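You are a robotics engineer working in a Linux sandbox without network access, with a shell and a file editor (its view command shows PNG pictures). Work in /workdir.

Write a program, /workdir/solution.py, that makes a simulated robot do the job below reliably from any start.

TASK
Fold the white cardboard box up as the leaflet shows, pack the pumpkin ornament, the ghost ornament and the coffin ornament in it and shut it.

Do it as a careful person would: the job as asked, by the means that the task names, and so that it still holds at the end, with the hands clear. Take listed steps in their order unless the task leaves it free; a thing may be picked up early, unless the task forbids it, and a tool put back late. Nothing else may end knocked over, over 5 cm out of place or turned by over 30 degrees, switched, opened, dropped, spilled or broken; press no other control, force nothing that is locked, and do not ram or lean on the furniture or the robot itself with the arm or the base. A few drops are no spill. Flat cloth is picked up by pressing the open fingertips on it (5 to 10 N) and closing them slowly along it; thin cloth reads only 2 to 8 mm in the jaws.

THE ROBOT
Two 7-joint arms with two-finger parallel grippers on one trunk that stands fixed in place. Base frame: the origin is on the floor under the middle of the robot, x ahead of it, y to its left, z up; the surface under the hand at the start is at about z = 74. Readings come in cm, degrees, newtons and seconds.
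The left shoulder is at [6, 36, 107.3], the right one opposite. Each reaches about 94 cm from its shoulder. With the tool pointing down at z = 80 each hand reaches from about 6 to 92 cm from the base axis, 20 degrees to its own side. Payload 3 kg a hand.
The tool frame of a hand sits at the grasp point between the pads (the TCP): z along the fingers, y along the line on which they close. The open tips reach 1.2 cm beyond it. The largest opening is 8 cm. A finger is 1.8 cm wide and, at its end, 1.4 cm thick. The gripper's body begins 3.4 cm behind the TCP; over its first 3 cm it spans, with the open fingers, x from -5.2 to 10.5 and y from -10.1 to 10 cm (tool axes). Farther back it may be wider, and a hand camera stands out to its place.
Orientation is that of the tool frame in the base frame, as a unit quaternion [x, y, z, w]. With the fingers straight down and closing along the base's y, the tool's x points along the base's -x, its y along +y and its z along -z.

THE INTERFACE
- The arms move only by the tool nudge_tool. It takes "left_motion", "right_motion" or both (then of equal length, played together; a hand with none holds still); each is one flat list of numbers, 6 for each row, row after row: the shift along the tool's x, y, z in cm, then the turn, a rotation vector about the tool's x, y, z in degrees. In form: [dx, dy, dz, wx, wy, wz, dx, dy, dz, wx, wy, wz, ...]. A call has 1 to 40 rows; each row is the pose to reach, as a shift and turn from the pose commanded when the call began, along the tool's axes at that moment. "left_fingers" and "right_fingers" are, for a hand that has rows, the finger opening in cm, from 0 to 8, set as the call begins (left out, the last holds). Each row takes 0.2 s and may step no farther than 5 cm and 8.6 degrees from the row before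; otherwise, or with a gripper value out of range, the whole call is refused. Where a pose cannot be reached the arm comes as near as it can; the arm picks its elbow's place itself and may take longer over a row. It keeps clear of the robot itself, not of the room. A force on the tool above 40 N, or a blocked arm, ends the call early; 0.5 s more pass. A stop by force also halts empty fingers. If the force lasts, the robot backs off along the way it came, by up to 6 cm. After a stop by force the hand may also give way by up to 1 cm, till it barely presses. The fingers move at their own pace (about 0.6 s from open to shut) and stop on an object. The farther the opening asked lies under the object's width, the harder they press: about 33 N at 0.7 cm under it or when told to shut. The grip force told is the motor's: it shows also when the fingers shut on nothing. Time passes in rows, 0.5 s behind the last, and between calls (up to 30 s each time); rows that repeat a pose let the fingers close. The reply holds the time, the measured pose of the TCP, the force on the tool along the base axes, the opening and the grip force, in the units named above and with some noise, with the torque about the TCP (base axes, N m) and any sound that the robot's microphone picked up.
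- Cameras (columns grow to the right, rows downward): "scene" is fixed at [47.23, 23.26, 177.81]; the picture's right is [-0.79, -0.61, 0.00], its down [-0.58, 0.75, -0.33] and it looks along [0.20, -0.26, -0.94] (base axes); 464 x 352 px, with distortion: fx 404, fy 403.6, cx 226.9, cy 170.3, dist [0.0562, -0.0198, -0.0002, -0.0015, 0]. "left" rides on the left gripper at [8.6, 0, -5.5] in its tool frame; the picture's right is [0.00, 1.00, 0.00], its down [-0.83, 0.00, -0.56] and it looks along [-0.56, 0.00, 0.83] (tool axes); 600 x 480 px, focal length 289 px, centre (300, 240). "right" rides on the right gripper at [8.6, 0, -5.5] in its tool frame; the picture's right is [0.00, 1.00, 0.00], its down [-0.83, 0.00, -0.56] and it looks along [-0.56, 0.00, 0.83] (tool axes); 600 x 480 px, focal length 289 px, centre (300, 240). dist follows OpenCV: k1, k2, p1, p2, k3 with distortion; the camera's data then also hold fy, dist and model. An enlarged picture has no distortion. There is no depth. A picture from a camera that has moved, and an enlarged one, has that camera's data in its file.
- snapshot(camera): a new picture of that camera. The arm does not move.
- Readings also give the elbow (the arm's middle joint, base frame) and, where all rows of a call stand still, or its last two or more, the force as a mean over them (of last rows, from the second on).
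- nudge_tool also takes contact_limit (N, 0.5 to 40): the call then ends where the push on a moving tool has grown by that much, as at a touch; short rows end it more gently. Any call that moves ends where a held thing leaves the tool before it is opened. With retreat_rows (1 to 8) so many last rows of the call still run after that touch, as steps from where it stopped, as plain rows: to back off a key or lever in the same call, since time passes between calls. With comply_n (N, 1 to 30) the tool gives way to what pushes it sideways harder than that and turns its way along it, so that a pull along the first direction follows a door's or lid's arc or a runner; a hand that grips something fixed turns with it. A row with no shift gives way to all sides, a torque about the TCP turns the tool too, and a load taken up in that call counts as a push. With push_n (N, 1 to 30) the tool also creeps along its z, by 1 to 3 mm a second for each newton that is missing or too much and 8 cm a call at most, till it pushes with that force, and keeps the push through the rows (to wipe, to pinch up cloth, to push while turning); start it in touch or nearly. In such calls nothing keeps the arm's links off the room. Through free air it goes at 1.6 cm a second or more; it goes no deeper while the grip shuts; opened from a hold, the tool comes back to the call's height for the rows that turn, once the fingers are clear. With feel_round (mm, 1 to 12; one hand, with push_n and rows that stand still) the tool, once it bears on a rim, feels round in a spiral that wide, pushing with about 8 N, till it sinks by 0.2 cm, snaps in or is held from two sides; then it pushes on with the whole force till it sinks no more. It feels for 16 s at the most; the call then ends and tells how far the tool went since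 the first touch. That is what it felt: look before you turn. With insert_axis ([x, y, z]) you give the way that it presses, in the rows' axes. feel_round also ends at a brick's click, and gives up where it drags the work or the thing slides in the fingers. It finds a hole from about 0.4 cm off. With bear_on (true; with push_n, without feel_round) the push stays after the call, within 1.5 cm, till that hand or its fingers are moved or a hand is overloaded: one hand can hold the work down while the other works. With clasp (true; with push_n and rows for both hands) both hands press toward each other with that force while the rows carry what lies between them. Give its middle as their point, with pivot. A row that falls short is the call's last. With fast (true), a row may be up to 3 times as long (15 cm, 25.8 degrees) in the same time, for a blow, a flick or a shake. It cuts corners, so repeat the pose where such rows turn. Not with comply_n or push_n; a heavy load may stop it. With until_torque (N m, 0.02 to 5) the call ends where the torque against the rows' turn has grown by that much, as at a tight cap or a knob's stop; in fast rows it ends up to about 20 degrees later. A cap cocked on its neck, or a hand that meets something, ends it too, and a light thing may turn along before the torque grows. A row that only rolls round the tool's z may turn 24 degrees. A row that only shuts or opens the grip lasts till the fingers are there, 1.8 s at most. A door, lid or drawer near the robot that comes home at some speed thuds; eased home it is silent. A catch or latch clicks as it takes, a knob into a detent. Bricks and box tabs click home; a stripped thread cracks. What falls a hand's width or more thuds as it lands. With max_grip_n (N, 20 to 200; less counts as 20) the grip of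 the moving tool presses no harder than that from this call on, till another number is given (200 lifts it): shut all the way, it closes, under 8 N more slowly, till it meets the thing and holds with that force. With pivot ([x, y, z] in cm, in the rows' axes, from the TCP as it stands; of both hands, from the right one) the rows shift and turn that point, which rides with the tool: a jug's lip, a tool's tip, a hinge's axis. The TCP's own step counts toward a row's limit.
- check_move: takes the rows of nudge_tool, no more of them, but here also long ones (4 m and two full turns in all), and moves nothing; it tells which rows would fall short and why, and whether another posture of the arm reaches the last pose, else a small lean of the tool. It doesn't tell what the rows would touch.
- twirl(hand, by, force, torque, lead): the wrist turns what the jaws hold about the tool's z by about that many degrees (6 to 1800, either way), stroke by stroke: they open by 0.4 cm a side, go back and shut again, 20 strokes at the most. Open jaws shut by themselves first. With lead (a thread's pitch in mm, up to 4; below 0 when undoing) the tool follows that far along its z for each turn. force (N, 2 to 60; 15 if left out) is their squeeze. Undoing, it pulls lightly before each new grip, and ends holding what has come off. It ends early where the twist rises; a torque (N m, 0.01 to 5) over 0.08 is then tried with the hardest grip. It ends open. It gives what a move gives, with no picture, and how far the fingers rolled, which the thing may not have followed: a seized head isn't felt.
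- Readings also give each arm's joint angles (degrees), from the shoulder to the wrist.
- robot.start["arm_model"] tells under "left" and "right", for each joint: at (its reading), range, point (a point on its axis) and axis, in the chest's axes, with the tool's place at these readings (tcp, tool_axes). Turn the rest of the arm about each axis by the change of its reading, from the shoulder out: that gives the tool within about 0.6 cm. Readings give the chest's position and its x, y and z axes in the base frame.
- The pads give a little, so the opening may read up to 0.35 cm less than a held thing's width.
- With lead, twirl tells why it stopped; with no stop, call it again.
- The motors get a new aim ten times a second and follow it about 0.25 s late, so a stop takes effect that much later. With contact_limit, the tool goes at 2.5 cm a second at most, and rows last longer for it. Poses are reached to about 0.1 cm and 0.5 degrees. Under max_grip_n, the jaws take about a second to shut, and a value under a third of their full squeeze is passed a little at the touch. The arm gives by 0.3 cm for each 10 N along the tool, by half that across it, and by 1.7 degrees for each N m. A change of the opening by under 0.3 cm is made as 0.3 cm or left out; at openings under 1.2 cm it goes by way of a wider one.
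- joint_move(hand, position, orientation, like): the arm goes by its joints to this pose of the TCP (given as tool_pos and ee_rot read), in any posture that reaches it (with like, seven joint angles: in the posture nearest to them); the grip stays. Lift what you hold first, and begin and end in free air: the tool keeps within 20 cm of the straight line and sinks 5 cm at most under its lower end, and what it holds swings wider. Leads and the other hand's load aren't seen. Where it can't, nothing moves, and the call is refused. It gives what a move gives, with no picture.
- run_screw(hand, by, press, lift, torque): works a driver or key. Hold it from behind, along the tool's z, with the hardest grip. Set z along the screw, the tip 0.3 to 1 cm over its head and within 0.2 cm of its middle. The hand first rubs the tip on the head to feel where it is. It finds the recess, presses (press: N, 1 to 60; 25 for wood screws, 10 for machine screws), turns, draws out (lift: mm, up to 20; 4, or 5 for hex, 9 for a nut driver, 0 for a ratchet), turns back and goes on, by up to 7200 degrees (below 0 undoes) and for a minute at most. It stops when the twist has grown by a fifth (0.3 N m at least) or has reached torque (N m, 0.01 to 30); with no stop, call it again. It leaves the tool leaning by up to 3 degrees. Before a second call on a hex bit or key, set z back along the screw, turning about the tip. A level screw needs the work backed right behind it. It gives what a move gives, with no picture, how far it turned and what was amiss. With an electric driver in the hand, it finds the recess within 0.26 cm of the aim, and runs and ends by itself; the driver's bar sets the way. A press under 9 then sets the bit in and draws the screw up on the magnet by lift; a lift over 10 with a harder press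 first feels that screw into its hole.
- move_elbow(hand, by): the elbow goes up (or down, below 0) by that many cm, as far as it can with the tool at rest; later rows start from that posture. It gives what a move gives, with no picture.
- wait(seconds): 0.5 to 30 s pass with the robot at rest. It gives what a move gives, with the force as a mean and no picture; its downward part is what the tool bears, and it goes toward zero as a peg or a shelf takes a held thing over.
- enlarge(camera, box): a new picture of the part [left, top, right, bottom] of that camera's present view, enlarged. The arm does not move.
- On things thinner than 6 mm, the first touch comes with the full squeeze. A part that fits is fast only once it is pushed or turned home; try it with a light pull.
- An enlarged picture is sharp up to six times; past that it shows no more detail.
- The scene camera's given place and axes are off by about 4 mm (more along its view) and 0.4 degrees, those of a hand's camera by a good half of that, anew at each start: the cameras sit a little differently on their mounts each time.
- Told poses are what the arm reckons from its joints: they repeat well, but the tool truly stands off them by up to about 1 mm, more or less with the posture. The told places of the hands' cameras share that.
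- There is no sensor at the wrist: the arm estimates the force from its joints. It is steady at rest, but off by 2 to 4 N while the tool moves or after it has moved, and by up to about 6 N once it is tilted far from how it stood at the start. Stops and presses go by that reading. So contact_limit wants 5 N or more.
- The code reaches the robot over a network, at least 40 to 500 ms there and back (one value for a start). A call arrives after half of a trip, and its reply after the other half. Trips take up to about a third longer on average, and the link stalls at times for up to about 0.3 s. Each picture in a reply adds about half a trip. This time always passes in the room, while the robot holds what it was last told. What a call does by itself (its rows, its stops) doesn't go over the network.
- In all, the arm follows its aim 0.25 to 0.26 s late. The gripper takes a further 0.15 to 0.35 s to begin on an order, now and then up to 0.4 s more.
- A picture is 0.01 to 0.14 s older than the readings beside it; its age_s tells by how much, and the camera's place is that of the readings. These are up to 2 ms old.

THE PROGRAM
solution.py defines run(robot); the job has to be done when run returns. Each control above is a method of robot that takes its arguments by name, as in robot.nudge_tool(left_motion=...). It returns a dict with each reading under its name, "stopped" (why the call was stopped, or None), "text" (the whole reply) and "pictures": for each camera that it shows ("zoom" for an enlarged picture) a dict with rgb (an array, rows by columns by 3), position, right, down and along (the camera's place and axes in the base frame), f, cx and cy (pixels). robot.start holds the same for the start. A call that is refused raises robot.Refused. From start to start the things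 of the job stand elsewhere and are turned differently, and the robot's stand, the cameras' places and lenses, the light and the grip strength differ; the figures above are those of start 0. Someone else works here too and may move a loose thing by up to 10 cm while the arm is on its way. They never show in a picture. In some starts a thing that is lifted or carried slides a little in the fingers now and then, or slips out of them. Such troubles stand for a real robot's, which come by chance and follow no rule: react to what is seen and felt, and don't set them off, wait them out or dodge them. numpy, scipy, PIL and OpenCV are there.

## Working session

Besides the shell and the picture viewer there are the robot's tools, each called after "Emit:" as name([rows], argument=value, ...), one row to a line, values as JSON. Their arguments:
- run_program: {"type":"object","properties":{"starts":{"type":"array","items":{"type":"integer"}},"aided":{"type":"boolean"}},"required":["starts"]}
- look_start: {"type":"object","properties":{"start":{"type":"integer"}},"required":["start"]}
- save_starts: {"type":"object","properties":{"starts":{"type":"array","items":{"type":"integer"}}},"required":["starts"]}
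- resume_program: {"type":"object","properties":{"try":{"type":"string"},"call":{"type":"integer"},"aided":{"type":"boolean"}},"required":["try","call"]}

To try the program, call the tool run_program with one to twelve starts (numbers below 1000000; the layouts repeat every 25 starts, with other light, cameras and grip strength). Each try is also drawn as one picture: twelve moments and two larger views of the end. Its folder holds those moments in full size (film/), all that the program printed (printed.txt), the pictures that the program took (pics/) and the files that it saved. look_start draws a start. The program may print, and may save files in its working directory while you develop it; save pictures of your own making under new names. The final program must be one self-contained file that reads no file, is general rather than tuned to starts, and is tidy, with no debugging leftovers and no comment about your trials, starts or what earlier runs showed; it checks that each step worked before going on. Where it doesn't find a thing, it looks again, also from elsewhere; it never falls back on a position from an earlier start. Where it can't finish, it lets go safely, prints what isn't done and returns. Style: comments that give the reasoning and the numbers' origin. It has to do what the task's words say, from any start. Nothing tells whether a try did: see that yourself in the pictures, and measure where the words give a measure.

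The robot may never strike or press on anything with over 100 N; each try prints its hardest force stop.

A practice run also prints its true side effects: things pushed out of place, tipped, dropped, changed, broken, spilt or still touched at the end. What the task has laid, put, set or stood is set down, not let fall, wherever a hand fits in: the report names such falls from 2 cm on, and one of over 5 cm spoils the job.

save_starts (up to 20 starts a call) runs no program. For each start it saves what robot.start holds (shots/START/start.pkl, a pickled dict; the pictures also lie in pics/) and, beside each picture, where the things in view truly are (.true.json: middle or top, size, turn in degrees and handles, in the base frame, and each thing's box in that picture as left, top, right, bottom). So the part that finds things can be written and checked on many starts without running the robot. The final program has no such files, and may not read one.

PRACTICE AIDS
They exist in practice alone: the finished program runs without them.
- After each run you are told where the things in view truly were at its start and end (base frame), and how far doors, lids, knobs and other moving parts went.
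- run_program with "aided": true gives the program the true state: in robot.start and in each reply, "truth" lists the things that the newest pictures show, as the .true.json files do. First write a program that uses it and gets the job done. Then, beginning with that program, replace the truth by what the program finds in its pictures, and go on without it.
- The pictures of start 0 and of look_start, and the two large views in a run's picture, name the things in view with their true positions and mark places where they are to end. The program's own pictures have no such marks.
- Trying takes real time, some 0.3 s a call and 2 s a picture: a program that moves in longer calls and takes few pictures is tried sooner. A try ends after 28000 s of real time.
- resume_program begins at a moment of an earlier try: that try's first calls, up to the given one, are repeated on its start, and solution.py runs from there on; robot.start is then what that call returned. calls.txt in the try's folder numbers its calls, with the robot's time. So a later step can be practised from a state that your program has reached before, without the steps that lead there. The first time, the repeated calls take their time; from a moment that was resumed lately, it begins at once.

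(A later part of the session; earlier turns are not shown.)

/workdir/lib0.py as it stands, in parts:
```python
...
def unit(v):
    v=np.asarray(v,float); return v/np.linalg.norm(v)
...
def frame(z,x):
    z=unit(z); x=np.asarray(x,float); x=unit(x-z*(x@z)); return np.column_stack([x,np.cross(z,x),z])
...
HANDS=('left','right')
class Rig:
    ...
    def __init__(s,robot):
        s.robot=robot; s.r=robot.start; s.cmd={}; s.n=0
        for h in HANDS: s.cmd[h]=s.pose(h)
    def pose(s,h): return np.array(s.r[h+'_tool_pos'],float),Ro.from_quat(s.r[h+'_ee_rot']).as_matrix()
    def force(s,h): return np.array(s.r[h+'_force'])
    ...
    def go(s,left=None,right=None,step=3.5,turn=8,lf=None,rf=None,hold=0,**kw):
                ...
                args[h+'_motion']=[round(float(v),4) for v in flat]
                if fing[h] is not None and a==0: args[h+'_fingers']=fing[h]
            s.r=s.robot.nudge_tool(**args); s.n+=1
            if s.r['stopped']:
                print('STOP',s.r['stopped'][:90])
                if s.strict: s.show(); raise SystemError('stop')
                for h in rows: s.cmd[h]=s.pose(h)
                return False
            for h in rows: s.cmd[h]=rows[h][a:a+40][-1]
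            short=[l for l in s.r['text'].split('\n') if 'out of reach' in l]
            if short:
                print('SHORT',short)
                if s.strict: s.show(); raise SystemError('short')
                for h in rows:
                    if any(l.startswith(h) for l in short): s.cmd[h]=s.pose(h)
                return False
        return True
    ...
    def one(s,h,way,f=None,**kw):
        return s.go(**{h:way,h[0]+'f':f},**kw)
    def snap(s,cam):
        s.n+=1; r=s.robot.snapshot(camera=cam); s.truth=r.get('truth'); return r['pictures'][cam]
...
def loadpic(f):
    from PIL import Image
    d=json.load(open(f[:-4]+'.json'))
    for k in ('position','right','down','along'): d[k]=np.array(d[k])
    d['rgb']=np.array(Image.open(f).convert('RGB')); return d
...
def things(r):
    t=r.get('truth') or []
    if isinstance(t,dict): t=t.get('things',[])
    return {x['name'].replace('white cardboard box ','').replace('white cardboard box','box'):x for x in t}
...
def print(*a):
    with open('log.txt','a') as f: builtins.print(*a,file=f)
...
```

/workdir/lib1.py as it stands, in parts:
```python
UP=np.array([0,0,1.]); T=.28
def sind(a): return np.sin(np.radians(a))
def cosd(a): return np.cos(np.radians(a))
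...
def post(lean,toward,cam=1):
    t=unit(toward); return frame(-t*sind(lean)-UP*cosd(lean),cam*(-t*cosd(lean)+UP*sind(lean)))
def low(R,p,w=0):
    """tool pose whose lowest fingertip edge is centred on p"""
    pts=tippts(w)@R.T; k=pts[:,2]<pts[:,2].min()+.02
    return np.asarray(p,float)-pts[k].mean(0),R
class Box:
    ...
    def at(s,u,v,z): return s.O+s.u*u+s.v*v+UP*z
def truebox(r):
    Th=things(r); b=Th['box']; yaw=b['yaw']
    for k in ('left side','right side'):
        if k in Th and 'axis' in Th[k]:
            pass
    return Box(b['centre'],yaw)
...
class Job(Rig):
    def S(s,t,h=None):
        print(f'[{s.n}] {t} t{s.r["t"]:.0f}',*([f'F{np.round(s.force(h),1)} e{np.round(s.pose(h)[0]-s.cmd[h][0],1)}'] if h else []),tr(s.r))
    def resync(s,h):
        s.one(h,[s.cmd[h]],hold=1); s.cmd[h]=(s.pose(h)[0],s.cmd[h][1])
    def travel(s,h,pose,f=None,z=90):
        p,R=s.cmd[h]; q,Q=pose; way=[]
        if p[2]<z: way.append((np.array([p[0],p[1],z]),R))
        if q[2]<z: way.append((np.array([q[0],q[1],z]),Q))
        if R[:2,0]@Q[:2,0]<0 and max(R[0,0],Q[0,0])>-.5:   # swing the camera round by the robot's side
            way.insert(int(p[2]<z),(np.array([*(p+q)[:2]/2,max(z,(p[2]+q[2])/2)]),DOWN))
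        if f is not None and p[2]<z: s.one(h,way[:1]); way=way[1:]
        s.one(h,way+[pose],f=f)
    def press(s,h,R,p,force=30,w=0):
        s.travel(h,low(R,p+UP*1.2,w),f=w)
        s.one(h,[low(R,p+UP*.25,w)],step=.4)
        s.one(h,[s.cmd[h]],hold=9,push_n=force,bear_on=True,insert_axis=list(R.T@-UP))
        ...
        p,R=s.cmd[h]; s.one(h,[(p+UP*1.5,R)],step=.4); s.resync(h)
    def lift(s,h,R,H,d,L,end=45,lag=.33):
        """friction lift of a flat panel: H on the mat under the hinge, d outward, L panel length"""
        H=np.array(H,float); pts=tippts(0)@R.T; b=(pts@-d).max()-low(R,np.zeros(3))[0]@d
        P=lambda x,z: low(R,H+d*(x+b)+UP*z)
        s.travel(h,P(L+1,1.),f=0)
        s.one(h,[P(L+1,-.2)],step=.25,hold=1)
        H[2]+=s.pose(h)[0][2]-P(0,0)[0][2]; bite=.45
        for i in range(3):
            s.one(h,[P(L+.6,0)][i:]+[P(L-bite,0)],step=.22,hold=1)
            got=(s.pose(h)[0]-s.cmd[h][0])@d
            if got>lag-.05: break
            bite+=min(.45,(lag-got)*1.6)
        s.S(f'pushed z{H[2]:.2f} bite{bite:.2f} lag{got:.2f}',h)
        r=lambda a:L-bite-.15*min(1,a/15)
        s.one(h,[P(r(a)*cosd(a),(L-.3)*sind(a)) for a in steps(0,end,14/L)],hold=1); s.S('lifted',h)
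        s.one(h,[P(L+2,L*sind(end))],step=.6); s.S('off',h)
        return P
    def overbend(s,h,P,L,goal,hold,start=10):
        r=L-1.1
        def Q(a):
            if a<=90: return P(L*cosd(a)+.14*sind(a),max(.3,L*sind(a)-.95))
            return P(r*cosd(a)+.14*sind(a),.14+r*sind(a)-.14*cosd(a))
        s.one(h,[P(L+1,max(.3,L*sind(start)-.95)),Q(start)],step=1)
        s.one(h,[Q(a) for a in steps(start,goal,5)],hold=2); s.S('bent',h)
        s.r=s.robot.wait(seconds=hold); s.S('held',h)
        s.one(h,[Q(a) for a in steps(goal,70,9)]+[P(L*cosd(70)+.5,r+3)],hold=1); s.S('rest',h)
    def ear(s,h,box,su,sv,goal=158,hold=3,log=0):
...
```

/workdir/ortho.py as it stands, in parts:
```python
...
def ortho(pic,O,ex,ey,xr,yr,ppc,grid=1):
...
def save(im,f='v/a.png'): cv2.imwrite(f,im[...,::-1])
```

```bash
cd /workdir && cat e11.py e14.py e15.py && cat geo.py check.py o2.py last.sh
```

```text
def run(robot):
    g=Job(robot); box=truebox(g.r)
    g.press(box.B,post(45,box.v),box.at(0,11.8,T)); g.S('hold',box.B)
    g.side(box,-1)
    g.release(box.B); g.travel(box.B,PARK[box.B])
    g.carry(box.F,truebox(g.r),-1,Box((62,21.5),180))
    g.travel(box.F,(np.array([62,35,98.]),g.cmd[box.F][1])); g.snap('left')
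def run(robot):
    g=Job(robot); box=truebox(g.r)
    g.press(box.B,post(45,box.v),box.at(0,11.8,T)); g.S('hold',box.B)
    box=truebox(g.r)
    g.side(box,1)
    box=truebox(g.r)
    g.ear(box.F,box,1,-1); g.ear(box.F,box,-1,-1)
    g.release(box.B); g.travel(box.B,(box.at(0,22,16),g.cmd[box.B][1]))
    g.press(box.F,post(45,-box.v),box.at(0,-11.8,T)); g.S('hold',box.F)
    box=truebox(g.r)
    g.ear(box.B,box,1,1); g.ear(box.B,box,-1,1)
    g.release(box.F); g.travel(box.B,(box.at(0,22,16),g.cmd[box.B][1])); g.travel(box.F,(box.at(0,-14,18),post(20,-box.v))); g.snap('left'); g.S('end')
def run(robot):
    g=Job(robot); box=truebox(g.r); g.S('start')
    g.release(box.B); g.travel(box.B,(box.at(0,22,16),post(30,box.v)))
    g.palm(box.F,box,-5); g.S('palm',box.F); g.show()
    box=truebox(g.r)
    g.ear(box.B,box,1,1,log=1); g.ear(box.B,box,-1,1)
    g.release(box.F); g.travel(box.B,(box.at(0,22,16),g.cmd[box.B][1])); g.travel(box.F,(box.at(0,-18,18),post(20,-box.v))); g.snap('left'); g.S('end')
from lib0 import unit,rot,frame,DOWN,np,Ro,pickle
T=0.28
def mir(P): return [(-x,y) for x,y in P][::-1]
def sym(P): return P+mir(P)
SIDE=[(7.65,-7.88),(12.55,-7.88),(12.55,7.88),(7.65,7.88)]
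FEAR=[(8.0,-7.88),(8.0,-13.8),(11.37,-13.8),(12.36,-11.82),(12.36,-7.88)]
BEAR=[(8.0,7.88),(12.36,7.88),(12.36,11.45),(11.37,13.43),(8.0,13.43)]
WING=[(7.29,13.7),(8.04,13.85),(8.85,14.38),(9.72,15.3),(10.53,16.6),(11.31,18.17),(11.31,26.03),(7.29,27.62)]
# name: parent, pivot, axis, outline
PANELS={'base':(None,None,None,sym([(7.65,-8.15),(7.65,8.15)])),
 'RS':('base',(7.65,0),(0,-1),SIDE),'LS':('base',(-7.65,0),(0,1),mir(SIDE)),
 'rfe':('RS',(0,-7.88),(-1,0),FEAR),'lfe':('LS',(0,-7.88),(-1,0),mir(FEAR)),
 'rbe':('RS',(0,7.88),(1,0),BEAR),'lbe':('LS',(0,7.88),(1,0),mir(BEAR)),
 'FW':('base',(0,-8.15),(-1,0),sym([(7.8,-13.06),(7.8,-8.15)])),
 'top':('FW',(0,-13.06),(-1,0),sym([(7.4,-13.7),(7.4,-13.06)])),
 'IW':('top',(0,-13.7),(-1,0),sym([(7.09,-18.45),(7.4,-13.7)])),
 'BW':('base',(0,8.15),(1,0),sym([(7.65,8.15),(7.65,13.06)])),
 'lid':('BW',(0,13.06),(1,0),sym([(7.29,13.06),(7.29,28.28)])),
 'rw':('lid',(7.29,0),(0,-1),WING),'lw':('lid',(-7.29,0),(0,1),mir(WING)),
 'flap':('lid',(0,28.28),(1,0),sym([(6.71,28.28),(5.55,32.38)]))}
def panel_tf(A):
    out={}
    for n,(par,pv,ax,_) in PANELS.items():
        if par is None: out[n]=(np.eye(3),np.zeros(3)); continue
        R=rot([*ax,0],A.get(n,0)); p=np.array([*pv,T/2]); Rp,tp=out[par]
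        out[n]=(Rp@R,Rp@(p-R@p)+tp)
    return out
def panel_pts(A):
    tf=panel_tf(A)
    return {n:np.array([(x,y,z) for z in (0,T) for x,y in PANELS[n][3]])@tf[n][0].T+tf[n][1] for n in PANELS}
def boxp(x,y,z): return np.array([(a,b,c) for a in x for b in y for c in z],float)
def hand_parts(w):
    P={}
    for s,n in ((1,'+'),(-1,'-')):
        P['tip'+n]=boxp((-.9,.9),(s*w/2,s*(w/2+1.38)),(-.65,1.18))
        P['fin'+n]=np.vstack([boxp((-.92,.92),(s*w/2,s*(w/2+1.5)),(-.65,)),boxp((-1.05,1.05),(s*w/2,s*(w/2+2.5)),(-2.3,-3.4))])
    P['body']=np.vstack([boxp((-1.7,1.7),(-9.3,9.3),(-3.4,)),boxp((-2.1,2.1),(-10.2,10.2),(-4.4,)),boxp((-2.6,2.6),(-9.6,9.6),(-10.5,)),boxp((-3.2,3.2),(-2,2),(-9.5,-10.5))])
    P['block']=boxp((-5.2,-2),(-1.8,1.8),(-8.1,-4.5))
    P['cam']=boxp((-1.25,1.25),(-1.25,1.25),(-1.25,1.25))@rot([0,1,0],-34).T+[9.1,0,-6.6]
    P['stalk']=np.vstack([boxp((2.6,),(-.5,.5),(-10,-9)),boxp((8.5,),(-.5,.5),(-7.8,-6.8))])
    a=np.arange(8)*np.pi/4
    P['l7']=np.array([(4.6*np.cos(t),4.6*np.sin(t),z) for t in a for z in (-10.8,-17)])
    return P
AM=pickle.load(open('/workdir/shots/0/start.pkl','rb'))['arm_model']
def fk(h,q,full=False):
    m=AM[h]; R=np.eye(3); t=np.zeros(3); pts=[];axs=[]
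    for i in range(7):
        p=np.array(m['point'][i])+[0,0,107.3]; a=np.array(m['axis'][i])
        pts.append(R@p+t); axs.append(R@a)
        Q=rot(a,q[i]-m['at'][i]); t=R@(p-Q@p)+t; R=R@Q
    p=R@(np.array(m['tcp'])+[0,0,107.3])+t; U,_,V=np.linalg.svd(np.array(m['tool_axes']).T); Rt=R@U@V
    return (p,Rt,np.array(pts),np.array(axs)) if full else (p,Rt)
def ik(h,p,R,q0=None,it=80):
    m=AM[h]; q=np.array(m['at'] if q0 is None else q0,float); lo,hi=np.array(m['range']).T
    for k in range(it):
        pc,Rc,pts,axs=fk(h,q,True)
        e=np.r_[p-pc,20*Ro.from_matrix(R@Rc.T).as_rotvec()]
        if np.linalg.norm(e)<.02: break
        J=np.vstack([np.cross(axs,pc-pts).T,20*axs.T])
        d=np.degrees(J.T@np.linalg.solve(J@J.T+4*np.eye(6),e)); d*=min(1,15/np.abs(d).max())
        q=np.clip(q+d,lo,hi)
    return q,np.linalg.norm(e)
def arm_caps(h,q):
    p,R,pts,axs=fk(h,q,True); E,Wc=pts[3],pts[4]; f=unit(axs[4]); f=f*np.sign(f@(Wc-E)); a6=unit(axs[5])*(1 if h=='right' else -1)
    o=Wc-38.4*f; top=p-R[:,2]*20.7
    return {'fore':(o,o+f*13,6),'plate':(Wc-f*17+a6*6.5,Wc+a6*7.2,3.2),'wrist':(Wc-a6*1,Wc+a6*5.5,5),'l6':(top+R[:,2]*3,top-R[:,2]*4,4.8),'upper':(pts[0],E,6.5)}
from geo import *
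from scipy.spatial import ConvexHull
from scipy.optimize import nnls
import cv2
def cdist(A,B):
    """distance between convex hulls (0 if they overlap)"""
    lb=np.linalg.norm(np.maximum(0,np.maximum(A.min(0)-B.max(0),B.min(0)-A.max(0))))
    if lb>4: return lb
    c=A.mean(0); M=np.zeros((5,len(A)+len(B))); M[:3]=np.vstack([A-c,c-B]).T; M[3,:len(A)]=1e3; M[4,len(A):]=1e3
    x,_=nnls(M,[0,0,0,1e3,1e3],maxiter=2000); return np.linalg.norm(M[:3]@x)
def placed(pose,w): return {n:P@pose[1].T+pose[0] for n,P in hand_parts(w).items()}
def segd(a,b,c,d):
    t=np.linspace(0,1,12)[:,None]; return np.linalg.norm((a+(b-a)*t)[:,None]-(c+(d-c)*t)[None],axis=2).min()
def clear(hands,A,lim=.5):
    """hands: {name:(pose in box frame,w)}; returns list of (dist,what) below lim"""
    PP=panel_pts(A); H={k:placed(*v) for k,v in hands.items()}; out=[]
    for k,parts in H.items():
        for n,P in parts.items():
            if P[:,2].min()<lim: out.append((P[:,2].min(),f'{k}.{n}|mat'))
            for m,Q in PP.items():
                d=cdist(P,Q)
                if d<lim: out.append((d,f'{k}.{n}|{m}'))
    if len(H)==2:
        a,b=H
        for n,P in H[a].items():
            for m,Q in H[b].items():
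                d=cdist(P,Q)
                if d<max(lim,1): out.append((d,f'{a}.{n}|{b}.{m}'))
    return out
def arms(O,B,poses,Q):
    """IK for {hand:pose in box frame}; Q holds last joints. returns text"""
    t='';C={}
    for h,(p,R) in poses.items():
        q,e=ik(h,O+B@p,B@R,Q.get(h)); Q[h]=q; lo,hi=np.array(AM[h]['range']).T; mg=np.minimum(q-lo,hi-q); mg[3]=min(mg[3],q[3]-27)
        t+=f'{h[0]}:'+(f'FAIL{e:.1f}' if e>.1 else 'ok')+f'(j{mg.argmin()+1}:{mg.min():.0f}) '; C[h]=arm_caps(h,q)
    if len(C)==2:
        d=min((segd(a[0],a[1],b[0],b[1])-a[2]-b[2],n+'|'+m) for n,a in C['left'].items() for m,b in C['right'].items()); t+=f'arm {d[0]:.1f} {d[1]}'
    return t
def fmt(c): return ' '.join(f'{n}:{d:.1f}' for d,n in sorted(c))
def draw(hands,A,az=30,el=25,size=420,span=40,c=(0,0,5)):
    v=np.array([np.cos(np.radians(el))*np.sin(np.radians(az)),-np.cos(np.radians(el))*np.cos(np.radians(az)),np.sin(np.radians(el))]); r=unit(np.cross([0,0,1],v)); u=np.cross(v,r)
    im=np.full((size,size,3),255,np.uint8); zb=np.full((size,size),-1e9); items=[(P,(200,190,150)) for P in panel_pts(A).values()]
    for i,(k,hv) in enumerate(hands.items()): items+=[(P,((120,160,255),(255,130,130))[i]) for P in placed(*hv).values()]
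    for P,col in items:
        h=ConvexHull(P); S=np.c_[((P-c)@r/span+.5)*size,(.5-(P-c)@u/span)*size,(P-c)@v]
        for s,eq in zip(h.simplices,h.equations):
            if eq[:3]@v<1e-3: continue
            m=np.zeros((size,size),np.uint8); cv2.fillConvexPoly(m,np.int32(S[s,:2]*16),1,shift=4); ys,xs=np.nonzero(m)
            co=np.linalg.lstsq(np.c_[S[s,:2],np.ones(3)],S[s,2],rcond=None)[0]; z=np.clip(co[0]*xs+co[1]*ys+co[2],S[s,2].min(),S[s,2].max()); k=z>zb[ys,xs]
            zb[ys[k],xs[k]]=z[k]; im[ys[k],xs[k]]=np.array(col)*(.6+.4*eq[:3]@unit(v+u*.8+r*.4))
    return im
from check import *
import builtins; print=builtins.print
def post(lean,tw):
    tw=np.array([*tw,0.]); s,c=np.sin(np.radians(lean)),np.cos(np.radians(lean))
    return frame(-tw*s+[0,0,-c],-tw*c+[0,0,s])
def low(R,u,v,z): return np.array([u,v,z])-R@[-.9,0,1.18],R
def world(O,m,pose):
    M=np.diag([1,m,1.]); p,R=pose; return O+M@p,frame(M@R[:,2],M@R[:,0])
def reach(O,m,F=None,B=None,Q=None):
    hs={('right' if m>0 else 'left'):F,('left' if m>0 else 'right'):B}
    return arms(np.zeros(3),np.eye(3),{h:world(O,m,p) for h,p in hs.items() if p is not None},Q)
if __name__=='__main__':
  H=low(post(45,(0,1)),0,11.8,.28)
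  for m,O in ((1,np.array([61,9.5,74])),(-1,np.array([61,22,74])),(-1,np.array([61,12,74]))):
    Q={}
    for lean in (30,38):
      R=post(lean,(0,-1))
      for sg in (-1,1):
        for th,u,z in ((0,14.5,0),(90,9.17,3.9),(152,3.3,2.56)):
            P=low(R,sg*u,6.5,z); A={'LS':th if sg<0 else 90,'RS':th if sg>0 else 0}
            print(m,lean,sg,th,reach(O,m,P,H,Q),fmt([c for c in clear({'F':(P,0),'B':(H,0)},A,.9) if 'tip' not in c[1]]) if m>0 else '')
#!/bin/bash
cat $(ls -d /workdir/runs/* | tail -1)/log.txt | cut -c1-${1:-200}
```

View /workdir/start0/pics/000_scene.png

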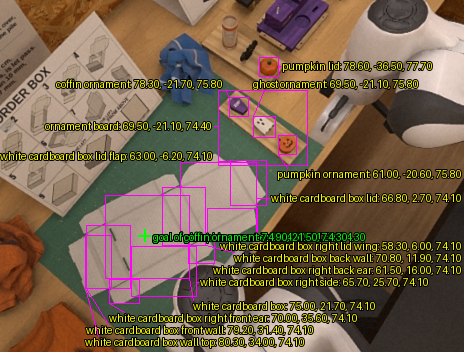

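```bash
cd /workdir && ls runs/025_start0 runs/025_start0/film runs/025_start0/pics; cat runs/025_start0/log.txt; cat runs/025_start0/calls.txt | cut -c1-150 | tail -30; ls v; cat shots/0/pics/000_scene.true.json | head -c 3000
```

```text
runs/025_start0:
calls.txt
film
film.png
log.txt
printed.txt
solution.py

runs/025_start0/film:
00_68s.png
01_74s.png
02_79s.png
03_88s.png
04_98s.png
05_106s.png
06_112s.png
07_122s.png
08_130s.png
09_139s.png
10_147s.png
11_149s.png
[0] start t109 box[61.8,21.6,74.1]y-179t0 rfe=-1 RS=84 LS=82
[7] palm t126 F[ 1.3 -0.7 30.7] e[ 0.5  0.1 -0.6] box[61.7,21.5,74.1]y-180t0 RS=91 LS=76
[7]  t=126.3 | l p[62.21 24.43 75.75] e[ 0.46  0.09 -0.64] 1.0d F[ 1.3 -0.7 30.7] w0.0 | r p[62.24 -0.21 89.98] e[ 0.06  0.19 -0.02] 1.0d F[-0.7 -1.6  0.1] w0.0
[10] ear 15 t132 F[ 0.9  0.5 -1.1] e[-0.1 -0.  -0.3] lbe=22
[11] ear 30 t133 F[ 1.3 -1.2  0.2] e[-0.   0.  -0.3] lbe=34
[12] ear 60 t135 F[-1.  -1.2  0. ] e[-0.  -0.  -0.3] lbe=61
[13] ear 90 t136 F[-0.2 -1.   0. ] e[-0.  -0.  -0.4] lbe=89
[14] ear 120 t139 F[-0.7 -2.5 -0.9] e[-0.   0.  -0.3] lbe=115
[15] ear 158 t141 F[-0.1 -1.1 -0.4] e[ 0.  -0.  -0.3] box[61.8,21.6,74.1]y-179t0 lbe=150
[16] ear rest t147 F[-0.4  0.1 -0.5] e[ 0.   0.1 -0.3] lbe=86
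SHORT ['right hand out of reach, approached as far as the arm can: row 4 (row 4: the arm would meet the other arm; short by 3.0 cm and 0.0 degrees)']
[18]  t=149.3 | l p[62.25 24.44 75.75] e[ 0.5   0.1  -0.64] 1.0d F[ 2.1 -0.9 30.6] w0.0 | r p[57.15  9.84 83.84] e[6.1  0.43 1.37] 1.0d F[-0.5  0.  -0.3] w0.0
26 73.5 s nudge_tool
27 76.2 s nudge_tool
28 79.3 s nudge_tool
29 81.1 s nudge_tool
30 83.5 s nudge_tool
31 87.5 s nudge_tool
32 89.6 s nudge_tool
33 91.4 s nudge_tool
34 98.2 s nudge_tool
35 105.8 s wait
36 109.3 s nudge_tool
37 110.8 s nudge_tool
38 111.8 s nudge_tool
39 114.1 s nudge_tool
40 115.3 s nudge_tool
41 122.3 s nudge_tool
42 123.5 s nudge_tool
43 126.3 s nudge_tool
44 128.1 s nudge_tool
45 130.1 s nudge_tool
46 131.7 s nudge_tool
47 132.9 s nudge_tool
48 134.7 s nudge_tool
49 136.3 s nudge_tool
50 138.6 s nudge_tool
51 140.9 s nudge_tool
52 144.5 s wait
53 147.1 s nudge_tool
54 147.9 s nudge_tool
55 149.3 s nudge_tool
a.png
b.png
{"time_s": 0.0, "things": [{"name": "white cardboard box", "centre": [75.0, 21.7, 74.1], "size": [15.3, 16.3, 0.3], "yaw": 157.0, "tilt": 0, "foot_top_z": [74.0, 74.3], "box": [105, 195, 189, 278]}, {"name": "pumpkin ornament", "centre": [61.0, -20.6, 75.8], "size": [5.1, 4.8, 1.8], "yaw": -94.0, "tilt": 0, "foot_top_z": [74.9, 76.7], "box": [278, 135, 296, 154]}, {"name": "white cardboard box inside", "top": [74.9, 21.5, 74.3], "size": [12.6, 12.6], "yaw": 157.0}, {"name": "ghost ornament", "centre": [69.5, -21.1, 75.8], "size": [4.2, 5.4, 1.8], "yaw": -94.0, "tilt": 0, "foot_top_z": [74.9, 76.7], "box": [253, 116, 275, 137]}, {"name": "coffin ornament", "centre": [78.3, -21.7, 75.8], "size": [3.8, 5.4, 1.8], "yaw": -94.0, "tilt": 0, "foot_top_z": [74.9, 76.7], "box": [229, 97, 248, 116]}, {"name": "white cardboard box right back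 ear", "centre": [61.5, 16.0, 74.1], "handles": [[61.1, 13.9, 74.1]], "moves": "turns", "axis": [-0.92, 0.4, 0.0], "pivot": [62.6, 18.5, 74.1], "now": 0.0, "shut_open": [90.0, 0.0], "box": [188, 237, 214, 263]}, {"name": "white cardboard box right side", "centre": [65.7, 25.7, 74.1], "moves": "turns", "axis": [0.4, 0.92, 0.0], "pivot": [68.0, 24.7, 74.1], "now": -0.0, "shut_open": [90.0, 0.0], "box": [131, 246, 196, 296]}, {"name": "white cardboard box right lid wing", "centre": [58.3, 6.0, 74.1], "handles": [[56.6, 5.5, 74.1]], "moves": "turns", "axis": [0.4, 0.92, 0.0], "pivot": [60.2, 5.5, 74.1], "now": 0.0, "shut_open": [90.0, 0.0], "box": [207, 208, 257, 239]}, {"name": "white cardboard box lid flap", "centre": [63.0, -6.2, 74.1], "handles": [[62.5, -7.4, 74.1]], "moves": "turns", "axis": [-0.92, 0.4, 0.0], "pivot": [63.8, -4.3, 74.1], "now": 0.0, "shut_open": [90.0, 0.0], "box": [230, 160, 266, 205]}, {"name": "ornament board", "centre": [69.5, -21.1, 74.4], "size": [8.0, 26.0, 0.9], "yaw": -94.0, "tilt": 0, "foot_top_z": [74.0, 74.9], "box": [218, 90, 307, 165]}, {"name": "white cardboard box right front ear", "centre": [70.0, 35.6, 74.1], "handles": [[71.3, 37.5, 74.1]], "moves": "turns", "axis": [0.92, -0.4, 0.0], "pivot": [68.8, 32.9, 74.1], "now": -0.0, "shut_open": [90.0, 0.0], "box": [109, 279, 139, 303]}, {"name": "white cardboard box back wall", "centre": [70.8, 11.9, 74.1], "moves": "turns", "axis": [-0.92, 0.4, 0.0], "pivot": [71.8, 14.2, 74.1], "now": -0.0, "shut_open": [90.0, 0.0], "box": [162, 187, 205, 245]}, {"name": "white cardboard box lid", "centre": [66.8, 2.7, 74.1], "moves": "turns", "axis": [-0.92, 0.4, 0.0], "pivot": [69.8, 9.7, 74.1], "now": 0.0, "shut_open": [90.0, 0.0], "box": [180, 162, 256, 235]}, {"name": "white cardboard box front wall",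 "centre": [79.2, 31.4, 74.1], "moves": "turns", "axis": [0.92, -0.4, 0.0], "pivot": [78.2, 29.2, 74.1], "now": -0.0, "shut_open": [90.0, 0.0], "box": [86, 225, 130, 288]}, {"name": "pumpkin lid", "centre": [78.6, -36.5, 77.7], "size": [5.5, 5.5, 5.1], "yaw": -90.0, "tilt": 0, "foot_top_z": [75.2, 80.3], "box": [259, 57, 278, 76]}, {"name": "white cardls: cannot access 'runs/025_start0/pics': No such file or directory
```

View /workdir/runs/025_start0/film.png

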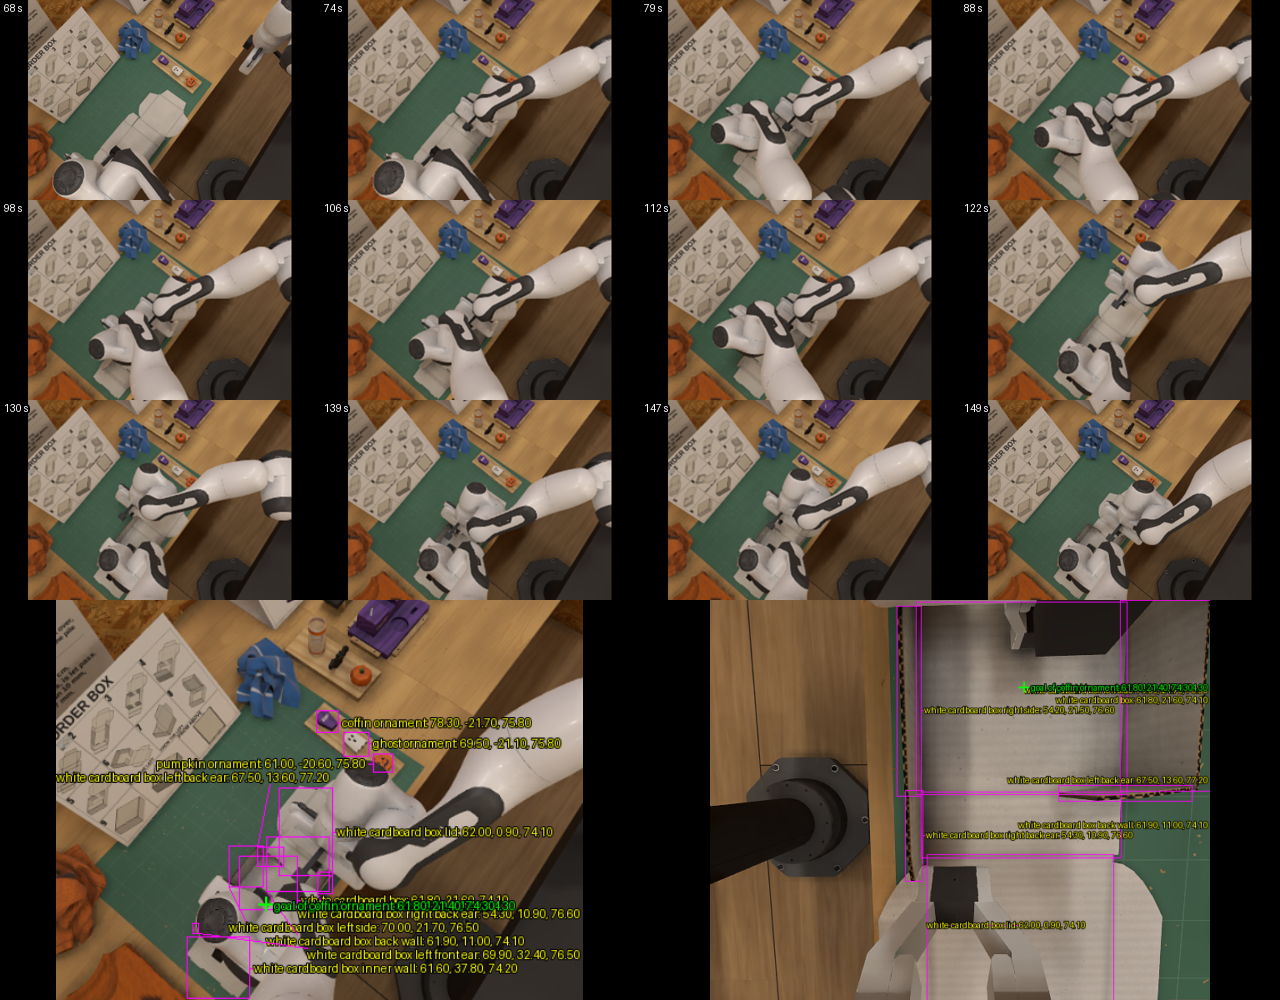

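```bash
cd /workdir
python3 - <<'E'
s=open('lib0.py').read()
s=s.replace("""        for h in HANDS: s.cmd[h]=s.pose(h)
    def pose""","""        for h in HANDS: s.cmd[h]=(np.array(CMD[h][0]),np.array(CMD[h][1])) if CMD else s.pose(h)
    def keep(s):
        with open('cmds.jsonl','a') as f: f.write(json.dumps({'t':s.r['t'],**{h:[s.cmd[h][0].tolist(),s.cmd[h][1].tolist()] for h in HANDS}})+'\\n')
    def wait(s,t): s.r=s.robot.wait(seconds=t); s.n+=1; s.keep()
    def exact(s,h):
        p,R=s.cmd[h]; s.r=s.robot.joint_move(hand=h,position=list(map(float,p)),orientation=list(map(float,Ro.from_matrix(R).as_quat())),like=s.r[h+'_joint angles']); s.n+=1; s.keep()
    def pose""")
s=s.replace("""            for h in rows: s.cmd[h]=rows[h][a:a+40][-1]
""","""            for h in rows: s.cmd[h]=rows[h][a:a+40][-1]
            s.keep()
""")
s=s.replace("s.robot=robot; s.r=robot.start; s.cmd={}; s.n=0","s.robot=robot; s.r=robot.start; s.cmd={}; s.n=N0")
open('lib0.py','w').write(s)
s=open('lib1.py').read()
a=s.index("    def press(");b=s.index("    def lift(")
s=s[:a]+'''    def bear(s,h,pose,force,gap=1.2,w=0):
        p,R=pose; out=unit((p-[6,36 if h=='left' else -36,0])*[1,1,0])
        s.travel(h,(p+UP*gap,R),f=w); s.one(h,[(p+UP*.4,R)],step=.4,hold=2); F0=s.force(h)[2]
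        d=.25; F=0
        for i in range(5):
            s.one(h,[(p-UP*d-out*SKEW*min(force,F+(d-d0)*28 if i else 5),R)],step=.2,hold=3); F=s.force(h)[2]-F0; d0=d
            if F>force-3: break
            d+=min(.7,(force-F)/33)
        s.S(f'bear d{d:.2f} F{F:.0f} off{np.round(s.pose(h)[0]-p,2)}',h)
    def press(s,h,R,p,force=28,w=0): s.bear(h,low(R,p,w),force,w=w)
    def palm(s,h,box,v,force=20,lean=25):
        R=post(lean,box.v*np.sign(v),-1); s.bear(h,(box.at(0,v,5.04)-R@[2.0,0,-3.4],R),force,gap=1.5)
    def release(s,h):
        p,R=s.cmd[h]; s.one(h,[(s.pose(h)[0]+UP*.2,R),(s.pose(h)[0]+UP*1.5,R)],step=.4)
'''+s[b:]
s=s.replace("s.r=s.robot.wait(seconds=hold)","s.wait(hold)").replace("PARK=","SKEW=.015\nPARK=")
open('lib1.py','w').write(s)
E
cat > mk.py <<'E'
import sys,json,glob,os
e=sys.argv[1]; CMD=None; N0=0
if len(sys.argv)>2:
    d=glob.glob(f'runs/{sys.argv[2]}*')[0]; N0=int(sys.argv[3])
    t=[float(l.split()[1]) for l in open(d+'/calls.txt') if l.split()[0]==str(N0)][0]
    if os.path.exists(d+'/cmds.jsonl'):
        L=[json.loads(l) for l in open(d+'/cmds.jsonl')]; L=[x for x in L if x['t']<t+.06]
        if L: CMD=L[-1]; print('cmd at',CMD['t'],'for',t)
    if not CMD: print('no cmd state')
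open('solution.py','w').write(f'CMD={CMD}\nN0={N0}\n'+''.join(open(f).read() for f in ['lib0.py','lib1.py']+sorted(glob.glob('lib[2-9].py'))+[e+'.py']))
E
cat > e16.py <<'E'
def run(robot):
    g=Job(robot); box=truebox(g.r); g.S('start')
    g.release(box.B); g.travel(box.B,(box.at(0,22,16),post(30,box.v))); g.exact(box.B); g.S('x',box.B); g.exact(box.F); g.S('x',box.F)
    g.palm(box.F,box,-5.5)
    box=truebox(g.r)
    g.ear(box.B,box,1,1,goal=160); g.ear(box.B,box,-1,1,goal=160)
    g.release(box.F); g.travel(box.B,(box.at(0,22,16),g.cmd[box.B][1])); g.travel(box.F,(box.at(0,-22,16),post(30,-box.v)))
    g.palm(box.B,box,5.5)
    box=truebox(g.r)
    g.ear(box.F,box,1,-1,goal=160); g.ear(box.F,box,-1,-1,goal=160)
    g.travel(box.F,(box.at(0,-18,14),post(30,-box.v))); g.snap('left'); g.S('end')
E
python3 mk.py e16 024 36; head -3 runs/024_start0/calls.txt
```

```text
no cmd state
1 4.4 s nudge_tool
2 5.6 s nudge_tool
3 8.2 s nudge_tool
```

Emit:
resume_program(try="024_start0", call=36, aided=true)

```text
start 0: the program ran to its end; ended at 220 s after 44 calls; force stops 0; side effects: order box right side is still touched; order box left side is still touched; picture: runs/026_start0/film.png
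truly, at the start (base frame, cm): white cardboard box middle [75.0, 21.7, 74.1], turned 157.0 degrees; pumpkin ornament middle [61.0, -20.6, 75.8], turned -94.0 degrees; white cardboard box inside top [74.9, 21.5, 74.3], turned 157.0 degrees; ghost ornament middle [69.5, -21.1, 75.8], turned -94.0 degrees; coffin ornament middle [78.3, -21.7, 75.8], turned -94.0 degrees; white cardboard box right back ear middle [61.5, 16.0, 74.1], turned to 0.0 degrees (shut 90.0, open 0.0); white cardboard box right side middle [65.7, 25.7, 74.1], turned to -0.0 degrees (shut 90.0, open 0.0); white cardboard box right lid wing middle [58.3, 6.0, 74.1], turned to 0.0 degrees (shut 90.0, open 0.0); white cardboard box lid flap middle [63.0, -6.2, 74.1], turned to 0.0 degrees (shut 90.0, open 0.0); ornament board middle [69.5, -21.1, 74.4], turned -94.0 degrees; white cardboard box right front ear middle [70.0, 35.6, 74.1], turned to -0.0 degrees (shut 90.0, open 0.0); white cardboard box back wall middle [70.8, 11.9, 74.1], turned to -0.0 degrees (shut 90.0, open 0.0); white cardboard box lid middle [66.8, 2.7, 74.1], turned to 0.0 degrees (shut 90.0, open 0.0); white cardboard box front wall middle [79.2, 31.4, 74.1], turned to -0.0 degrees (shut 90.0, open 0.0); pumpkin lid middle [78.6, -36.5, 77.7], turned -90.0 degrees; white cardboard box wall top middle [80.3, 34.0, 74.1], turned to -0.0 degrees (shut 90.0, open 0.0)
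truly, at the end (base frame, cm): white cardboard box middle [61.8, 21.5, 74.1], turned -180.0 degrees; pumpkin ornament middle [61.0, -20.6, 75.8], turned -94.0 degrees; white cardboard box inside top [61.8, 21.4, 74.3], turned -180.0 degrees; ghost ornament middle [69.5, -21.1, 75.8], turned -94.0 degrees; coffin ornament middle [78.3, -21.7, 75.8], turned -94.0 degrees; white cardboard box right back ear middle [56.7, 13.8, 76.8], turned to 91.4 degrees (shut 90.0, open 0.0); white cardboard box left back ear middle [67.2, 13.7, 77.0], turned to 89.2 degrees (shut 90.0, open 0.0); white cardboard box right side middle [54.0, 21.5, 76.6], turned to 85.0 degrees (shut 90.0, open 0.0); white cardboard box left side middle [69.9, 21.6, 76.6], turned to 79.9 degrees (shut 90.0, open 0.0); white cardboard box back wall middle [61.9, 10.9, 74.1], turned to 0.0 degrees (shut 90.0, open 0.0); white cardboard box right front ear middle [56.8, 29.3, 76.8], turned to 90.7 degrees (shut 90.0, open 0.0); white cardboard box left front ear middle [67.0, 29.4, 77.1], turned to 89.4 degrees (shut 90.0, open 0.0); white cardboard box front wall middle [61.7, 32.2, 74.2], turned to -0.0 degrees (shut 90.0, open 0.0); white cardboard box inner wall middle [61.7, 37.7, 74.2], turned to 0.0 degrees (shut 90.0, open 0.0); white cardboard box wall top middle [61.7, 35.0, 74.2], turned to -0.0 degrees (shut 90.0, open 0.0); white cardboard box lid middle [62.0, 0.8, 74.1], turned to -0.0 degrees (shut 90.0, open 0.0)
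truly, parts that move: white cardboard box right back ear turns from 90 (shut) to 0 (open) degrees: 0 at the start, -0.5 to 159.4 on the way, 91.4 at the end; white cardboard box right side turns from 90 (shut) to 0 (open) degrees: -0 at the start, -0 to 85 on the way, 85 at the end; white cardboard box right lid wing turns from 90 (shut) to 0 (open) degrees: 0 at the start, 0 to 0 on the way, 0 at the end; white cardboard box lid flap turns from 90 (shut) to 0 (open) degrees: 0 at the start, 0 to 0 on the way, 0 at the end; white cardboard box right front ear turns from 90 (shut) to 0 (open) degrees: -0 at the start, -0 to 90.7 on the way, 90.7 at the end; white cardboard box back wall turns from 90 (shut) to 0 (open) degrees: -0 at the start, -0 to -0 on the way, 0 at the end; white cardboard box lid turns from 90 (shut) to 0 (open) degrees: 0 at the start, 0 to 0.2 on the way, -0 at the end; white cardboard box front wall turns from 90 (shut) to 0 (open) degrees: -0 at the start, -0 to -0 on the way, -0 at the end
```

```bash
cd /workdir && ./last.sh
```

```text
[36] start t109 box[61.8,21.6,74.1]y-179t0 RS=84 LS=82
[39] x t114 F[ 0.7 -0.2  0.5] e[-0. -0. -0.] box[61.8,21.6,74.2]y-180t0
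[40] x t115 F[ 0.6  1.5 -0.2] e[ 0. -0.  0.] 
[46] bear d1.17 F18 off[-0.1   0.04 -0.36] t130 F[ 1.2 -3.2 19.8] e[ 0.2 -0.   0.8] box[61.8,21.6,74.1]y-180t0
[49] ear 160 t138 F[ 0.  -2.3  0.1] e[-0.1 -0.   0.1] lbe=156
[51] ear rest t145 F[-0.9 -0.5  1.2] e[ 0. -0.  0.] lbe=89
[55] ear 160 t154 F[ 0.3 -1.1 -0.2] e[ 0. -0.  0.] rbe=159
[57] ear rest t160 F[-0.7 -1.  -0.6] e[-0.1  0.   0. ] rbe=91
[67] bear d1.57 F18 off[ 0.05 -0.07 -0.33] t187 F[-0.1  1.1 18.1] e[0.3 0.1 1.2] LS=80
[70] ear 160 t195 F[-1.9  0.5 -0.9] e[-0.  -0.   0.1] lfe=156
[72] ear rest t201 F[ 1.7 -1.2 -1.1] e[-0.1 -0.   0. ] lfe=90
[76] ear 160 t211 F[ 1.  -0.2 -0.8] e[ 0.  -0.1  0. ] 
[78] ear rest t217 F[ 0.5 -0.5 -1. ] e[-0.  -0.1  0. ] 
[80] end t219 box[61.8,21.5,74.1]y-180t0
```

```bash
cd /workdir
cat ortho.py | head -30; python3 - <<'E'
import json,glob
names={}
for i in range(25):
    for f in glob.glob(f'/workdir/shots/{i}/pics/*.true.json'):
        for t in json.load(open(f))['things']:
            if 'cardboard' not in t['name']: names.setdefault(t['name'],{})[i]=t
for n,d in names.items(): print(n,len(d))
for n,d in names.items():
    if 'shirt' in n:
        for i,t in d.items(): print(n,i,t['centre'],t['size'],t['yaw'])
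E
```

```text
from lib0 import *
import cv2
def ortho(pic,O,ex,ey,xr,yr,ppc,grid=1):
    xs=np.arange(xr[0],xr[1],1/ppc); ys=np.arange(yr[1],yr[0],-1/ppc)
    X,Y=np.meshgrid(xs,ys); P=np.asarray(O)+X[...,None]*np.asarray(ex)+Y[...,None]*np.asarray(ey)
    u=project(pic,P).astype(np.float32)-0.5
    im=cv2.remap(pic['rgb'],u[...,0],u[...,1],cv2.INTER_CUBIC)
    if grid:
        ov=im.copy()
        for x in np.arange(np.ceil(xr[0]),xr[1],grid):
            c=int(round((x-xr[0])*ppc)); cv2.line(ov,(c,0),(c,im.shape[0]),(255,0,0) if round(x)%5==0 else (0,120,255),1)
        for y in np.arange(np.ceil(yr[0]),yr[1],grid):
            c=int(round((yr[1]-y)*ppc)); cv2.line(ov,(0,c),(im.shape[1],c),(255,0,0) if round(y)%5==0 else (0,120,255),1)
        im=cv2.addWeighted(im,.7,ov,.3,0)
        for x in np.arange(np.ceil(xr[0]),xr[1],grid):
            if ppc>35 or round(x)%5==0: cv2.putText(im,str(int(x)),(int((x-xr[0])*ppc)+2,12),0,.4,(255,255,0),1)
        for y in np.arange(np.ceil(yr[0]),yr[1],grid):
            if ppc>35 or round(y)%5==0: cv2.putText(im,str(int(y)),(2,int((yr[1]-y)*ppc)-2),0,.4,(255,255,0),1)
    return im
def save(im,f='v/a.png'): cv2.imwrite(f,im[...,::-1])
pumpkin ornament 25
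ghost ornament 25
coffin ornament 25
ornament board 24
pumpkin lid 16
plywood bat 6
hopper parts board 3
hopper tube 2
```

```bash
cd /workdir && cat > o3.py <<'E'
from ortho import *
ims=[]
for i in range(25):
    p=loadpic(f'shots/{i}/pics/000_scene.png'); im=ortho(p,[0,0,74],[0,-1,0],[1,0,0],(-62,40),(48,92),3,0)
    for y in (44,50,-12): cv2.line(im,((62-y)*3,0),((62-y)*3,200),(255,255,0),1)
    cv2.line(im,(0,(92-62)*3),(400,(92-62)*3),(0,255,255),1)
    cv2.putText(im,str(i),(2,12),0,.45,(255,255,255),1); ims.append(im)
ims+=[ims[0]*0]*3
save(np.vstack([np.hstack(ims[i:i+4]) for i in range(0,28,4)]))
E
python3 o3.py
```

```text
(no output)
```

View /workdir/v/a.png

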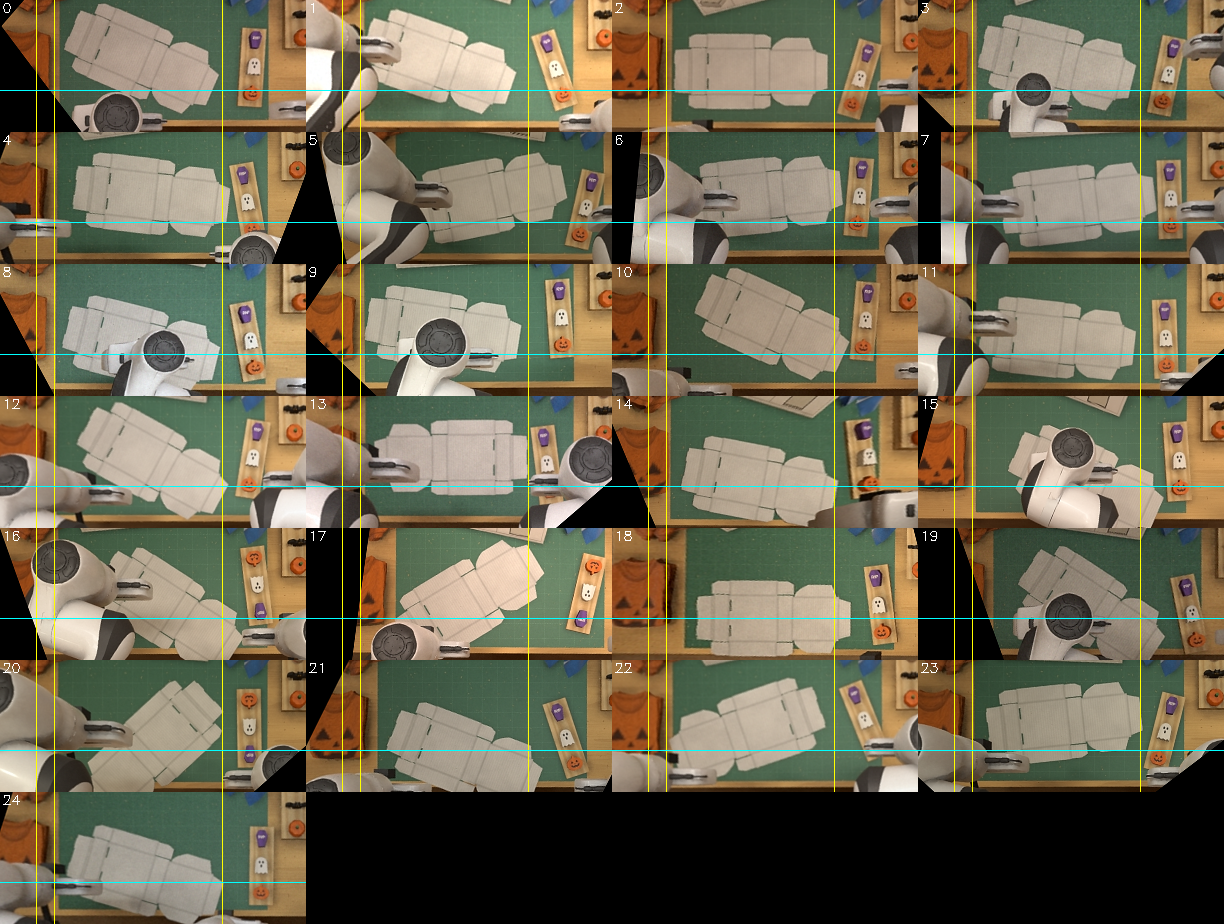

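```bash
cd /workdir
cat > lib2.py <<'E'
class Job(Job):
    def wall_up(s,box):
        h=box.F; Pt=lambda x,z: box.at(0,x-8.15,z)
        s.lift(h,post(0,-box.v),box.at(0,-8.15,0),-box.v,10.3,end=40,lag=.2,bite=.3,pull=.5)
        R=post(30,-box.v); C=lambda x,z:(Pt(x,z)-R@[.9,0,1.18],R)
        s.one(h,[C(-12,6),C(-11.3,1.6)],step=1.5)
        for way in ([(-9,2.2),(-7.5,3.8),(-5.7,5.8),(-3.9,6.6)],[(-2.6,4.8),(-1.6,3.8),(-.6,3.8),(-.14,3.8)]):
            s.one(h,[C(*p) for p in way],step=.5,hold=1); s.S('sweep',h)
        s.wait(3)
        s.one(h,[C(*p) for p in [(-.4,5.2),(.2,6.5),(1.6,6.8),(3,6.1)]],step=.5,hold=1); s.S('over',h)
        s.wait(2)
        s.one(h,[C(*p) for p in [(0,8),(-3,10),(-6,11)]],step=1,hold=1); s.S('rest',h)
    def jaw(s,box,x,z,tilt,w):
        R=frame(box.v*sind(tilt)-UP*cosd(tilt),-box.u)
        return box.at(0,x-8.15,z)+(box.v*cosd(tilt)+UP*sind(tilt))*w/2-R[:,2]*1.18,R
E
python3 - <<'E'
s=open('/workdir/lib1.py').read()
s=s.replace("end=45,lag=.33):","end=45,lag=.33,bite=.45,pull=.15):").replace("; bite=.45\n","\n").replace("r=lambda a:L-bite-.15*min(1,a/15)","r=lambda a:L-bite-pull*min(1,a/(15 if L<6 else end))")
open('/workdir/lib1.py','w').write(s)
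E
cat > e17.py <<'E'
def run(robot):
    g=Job(robot); box=truebox(g.r); g.S('start'); print(list(things(g.r)))
    g.wall_up(box); g.snap('left')
E
python3 mk.py e17 026 80
```

```text
cmd at 219.3 for 219.5
```

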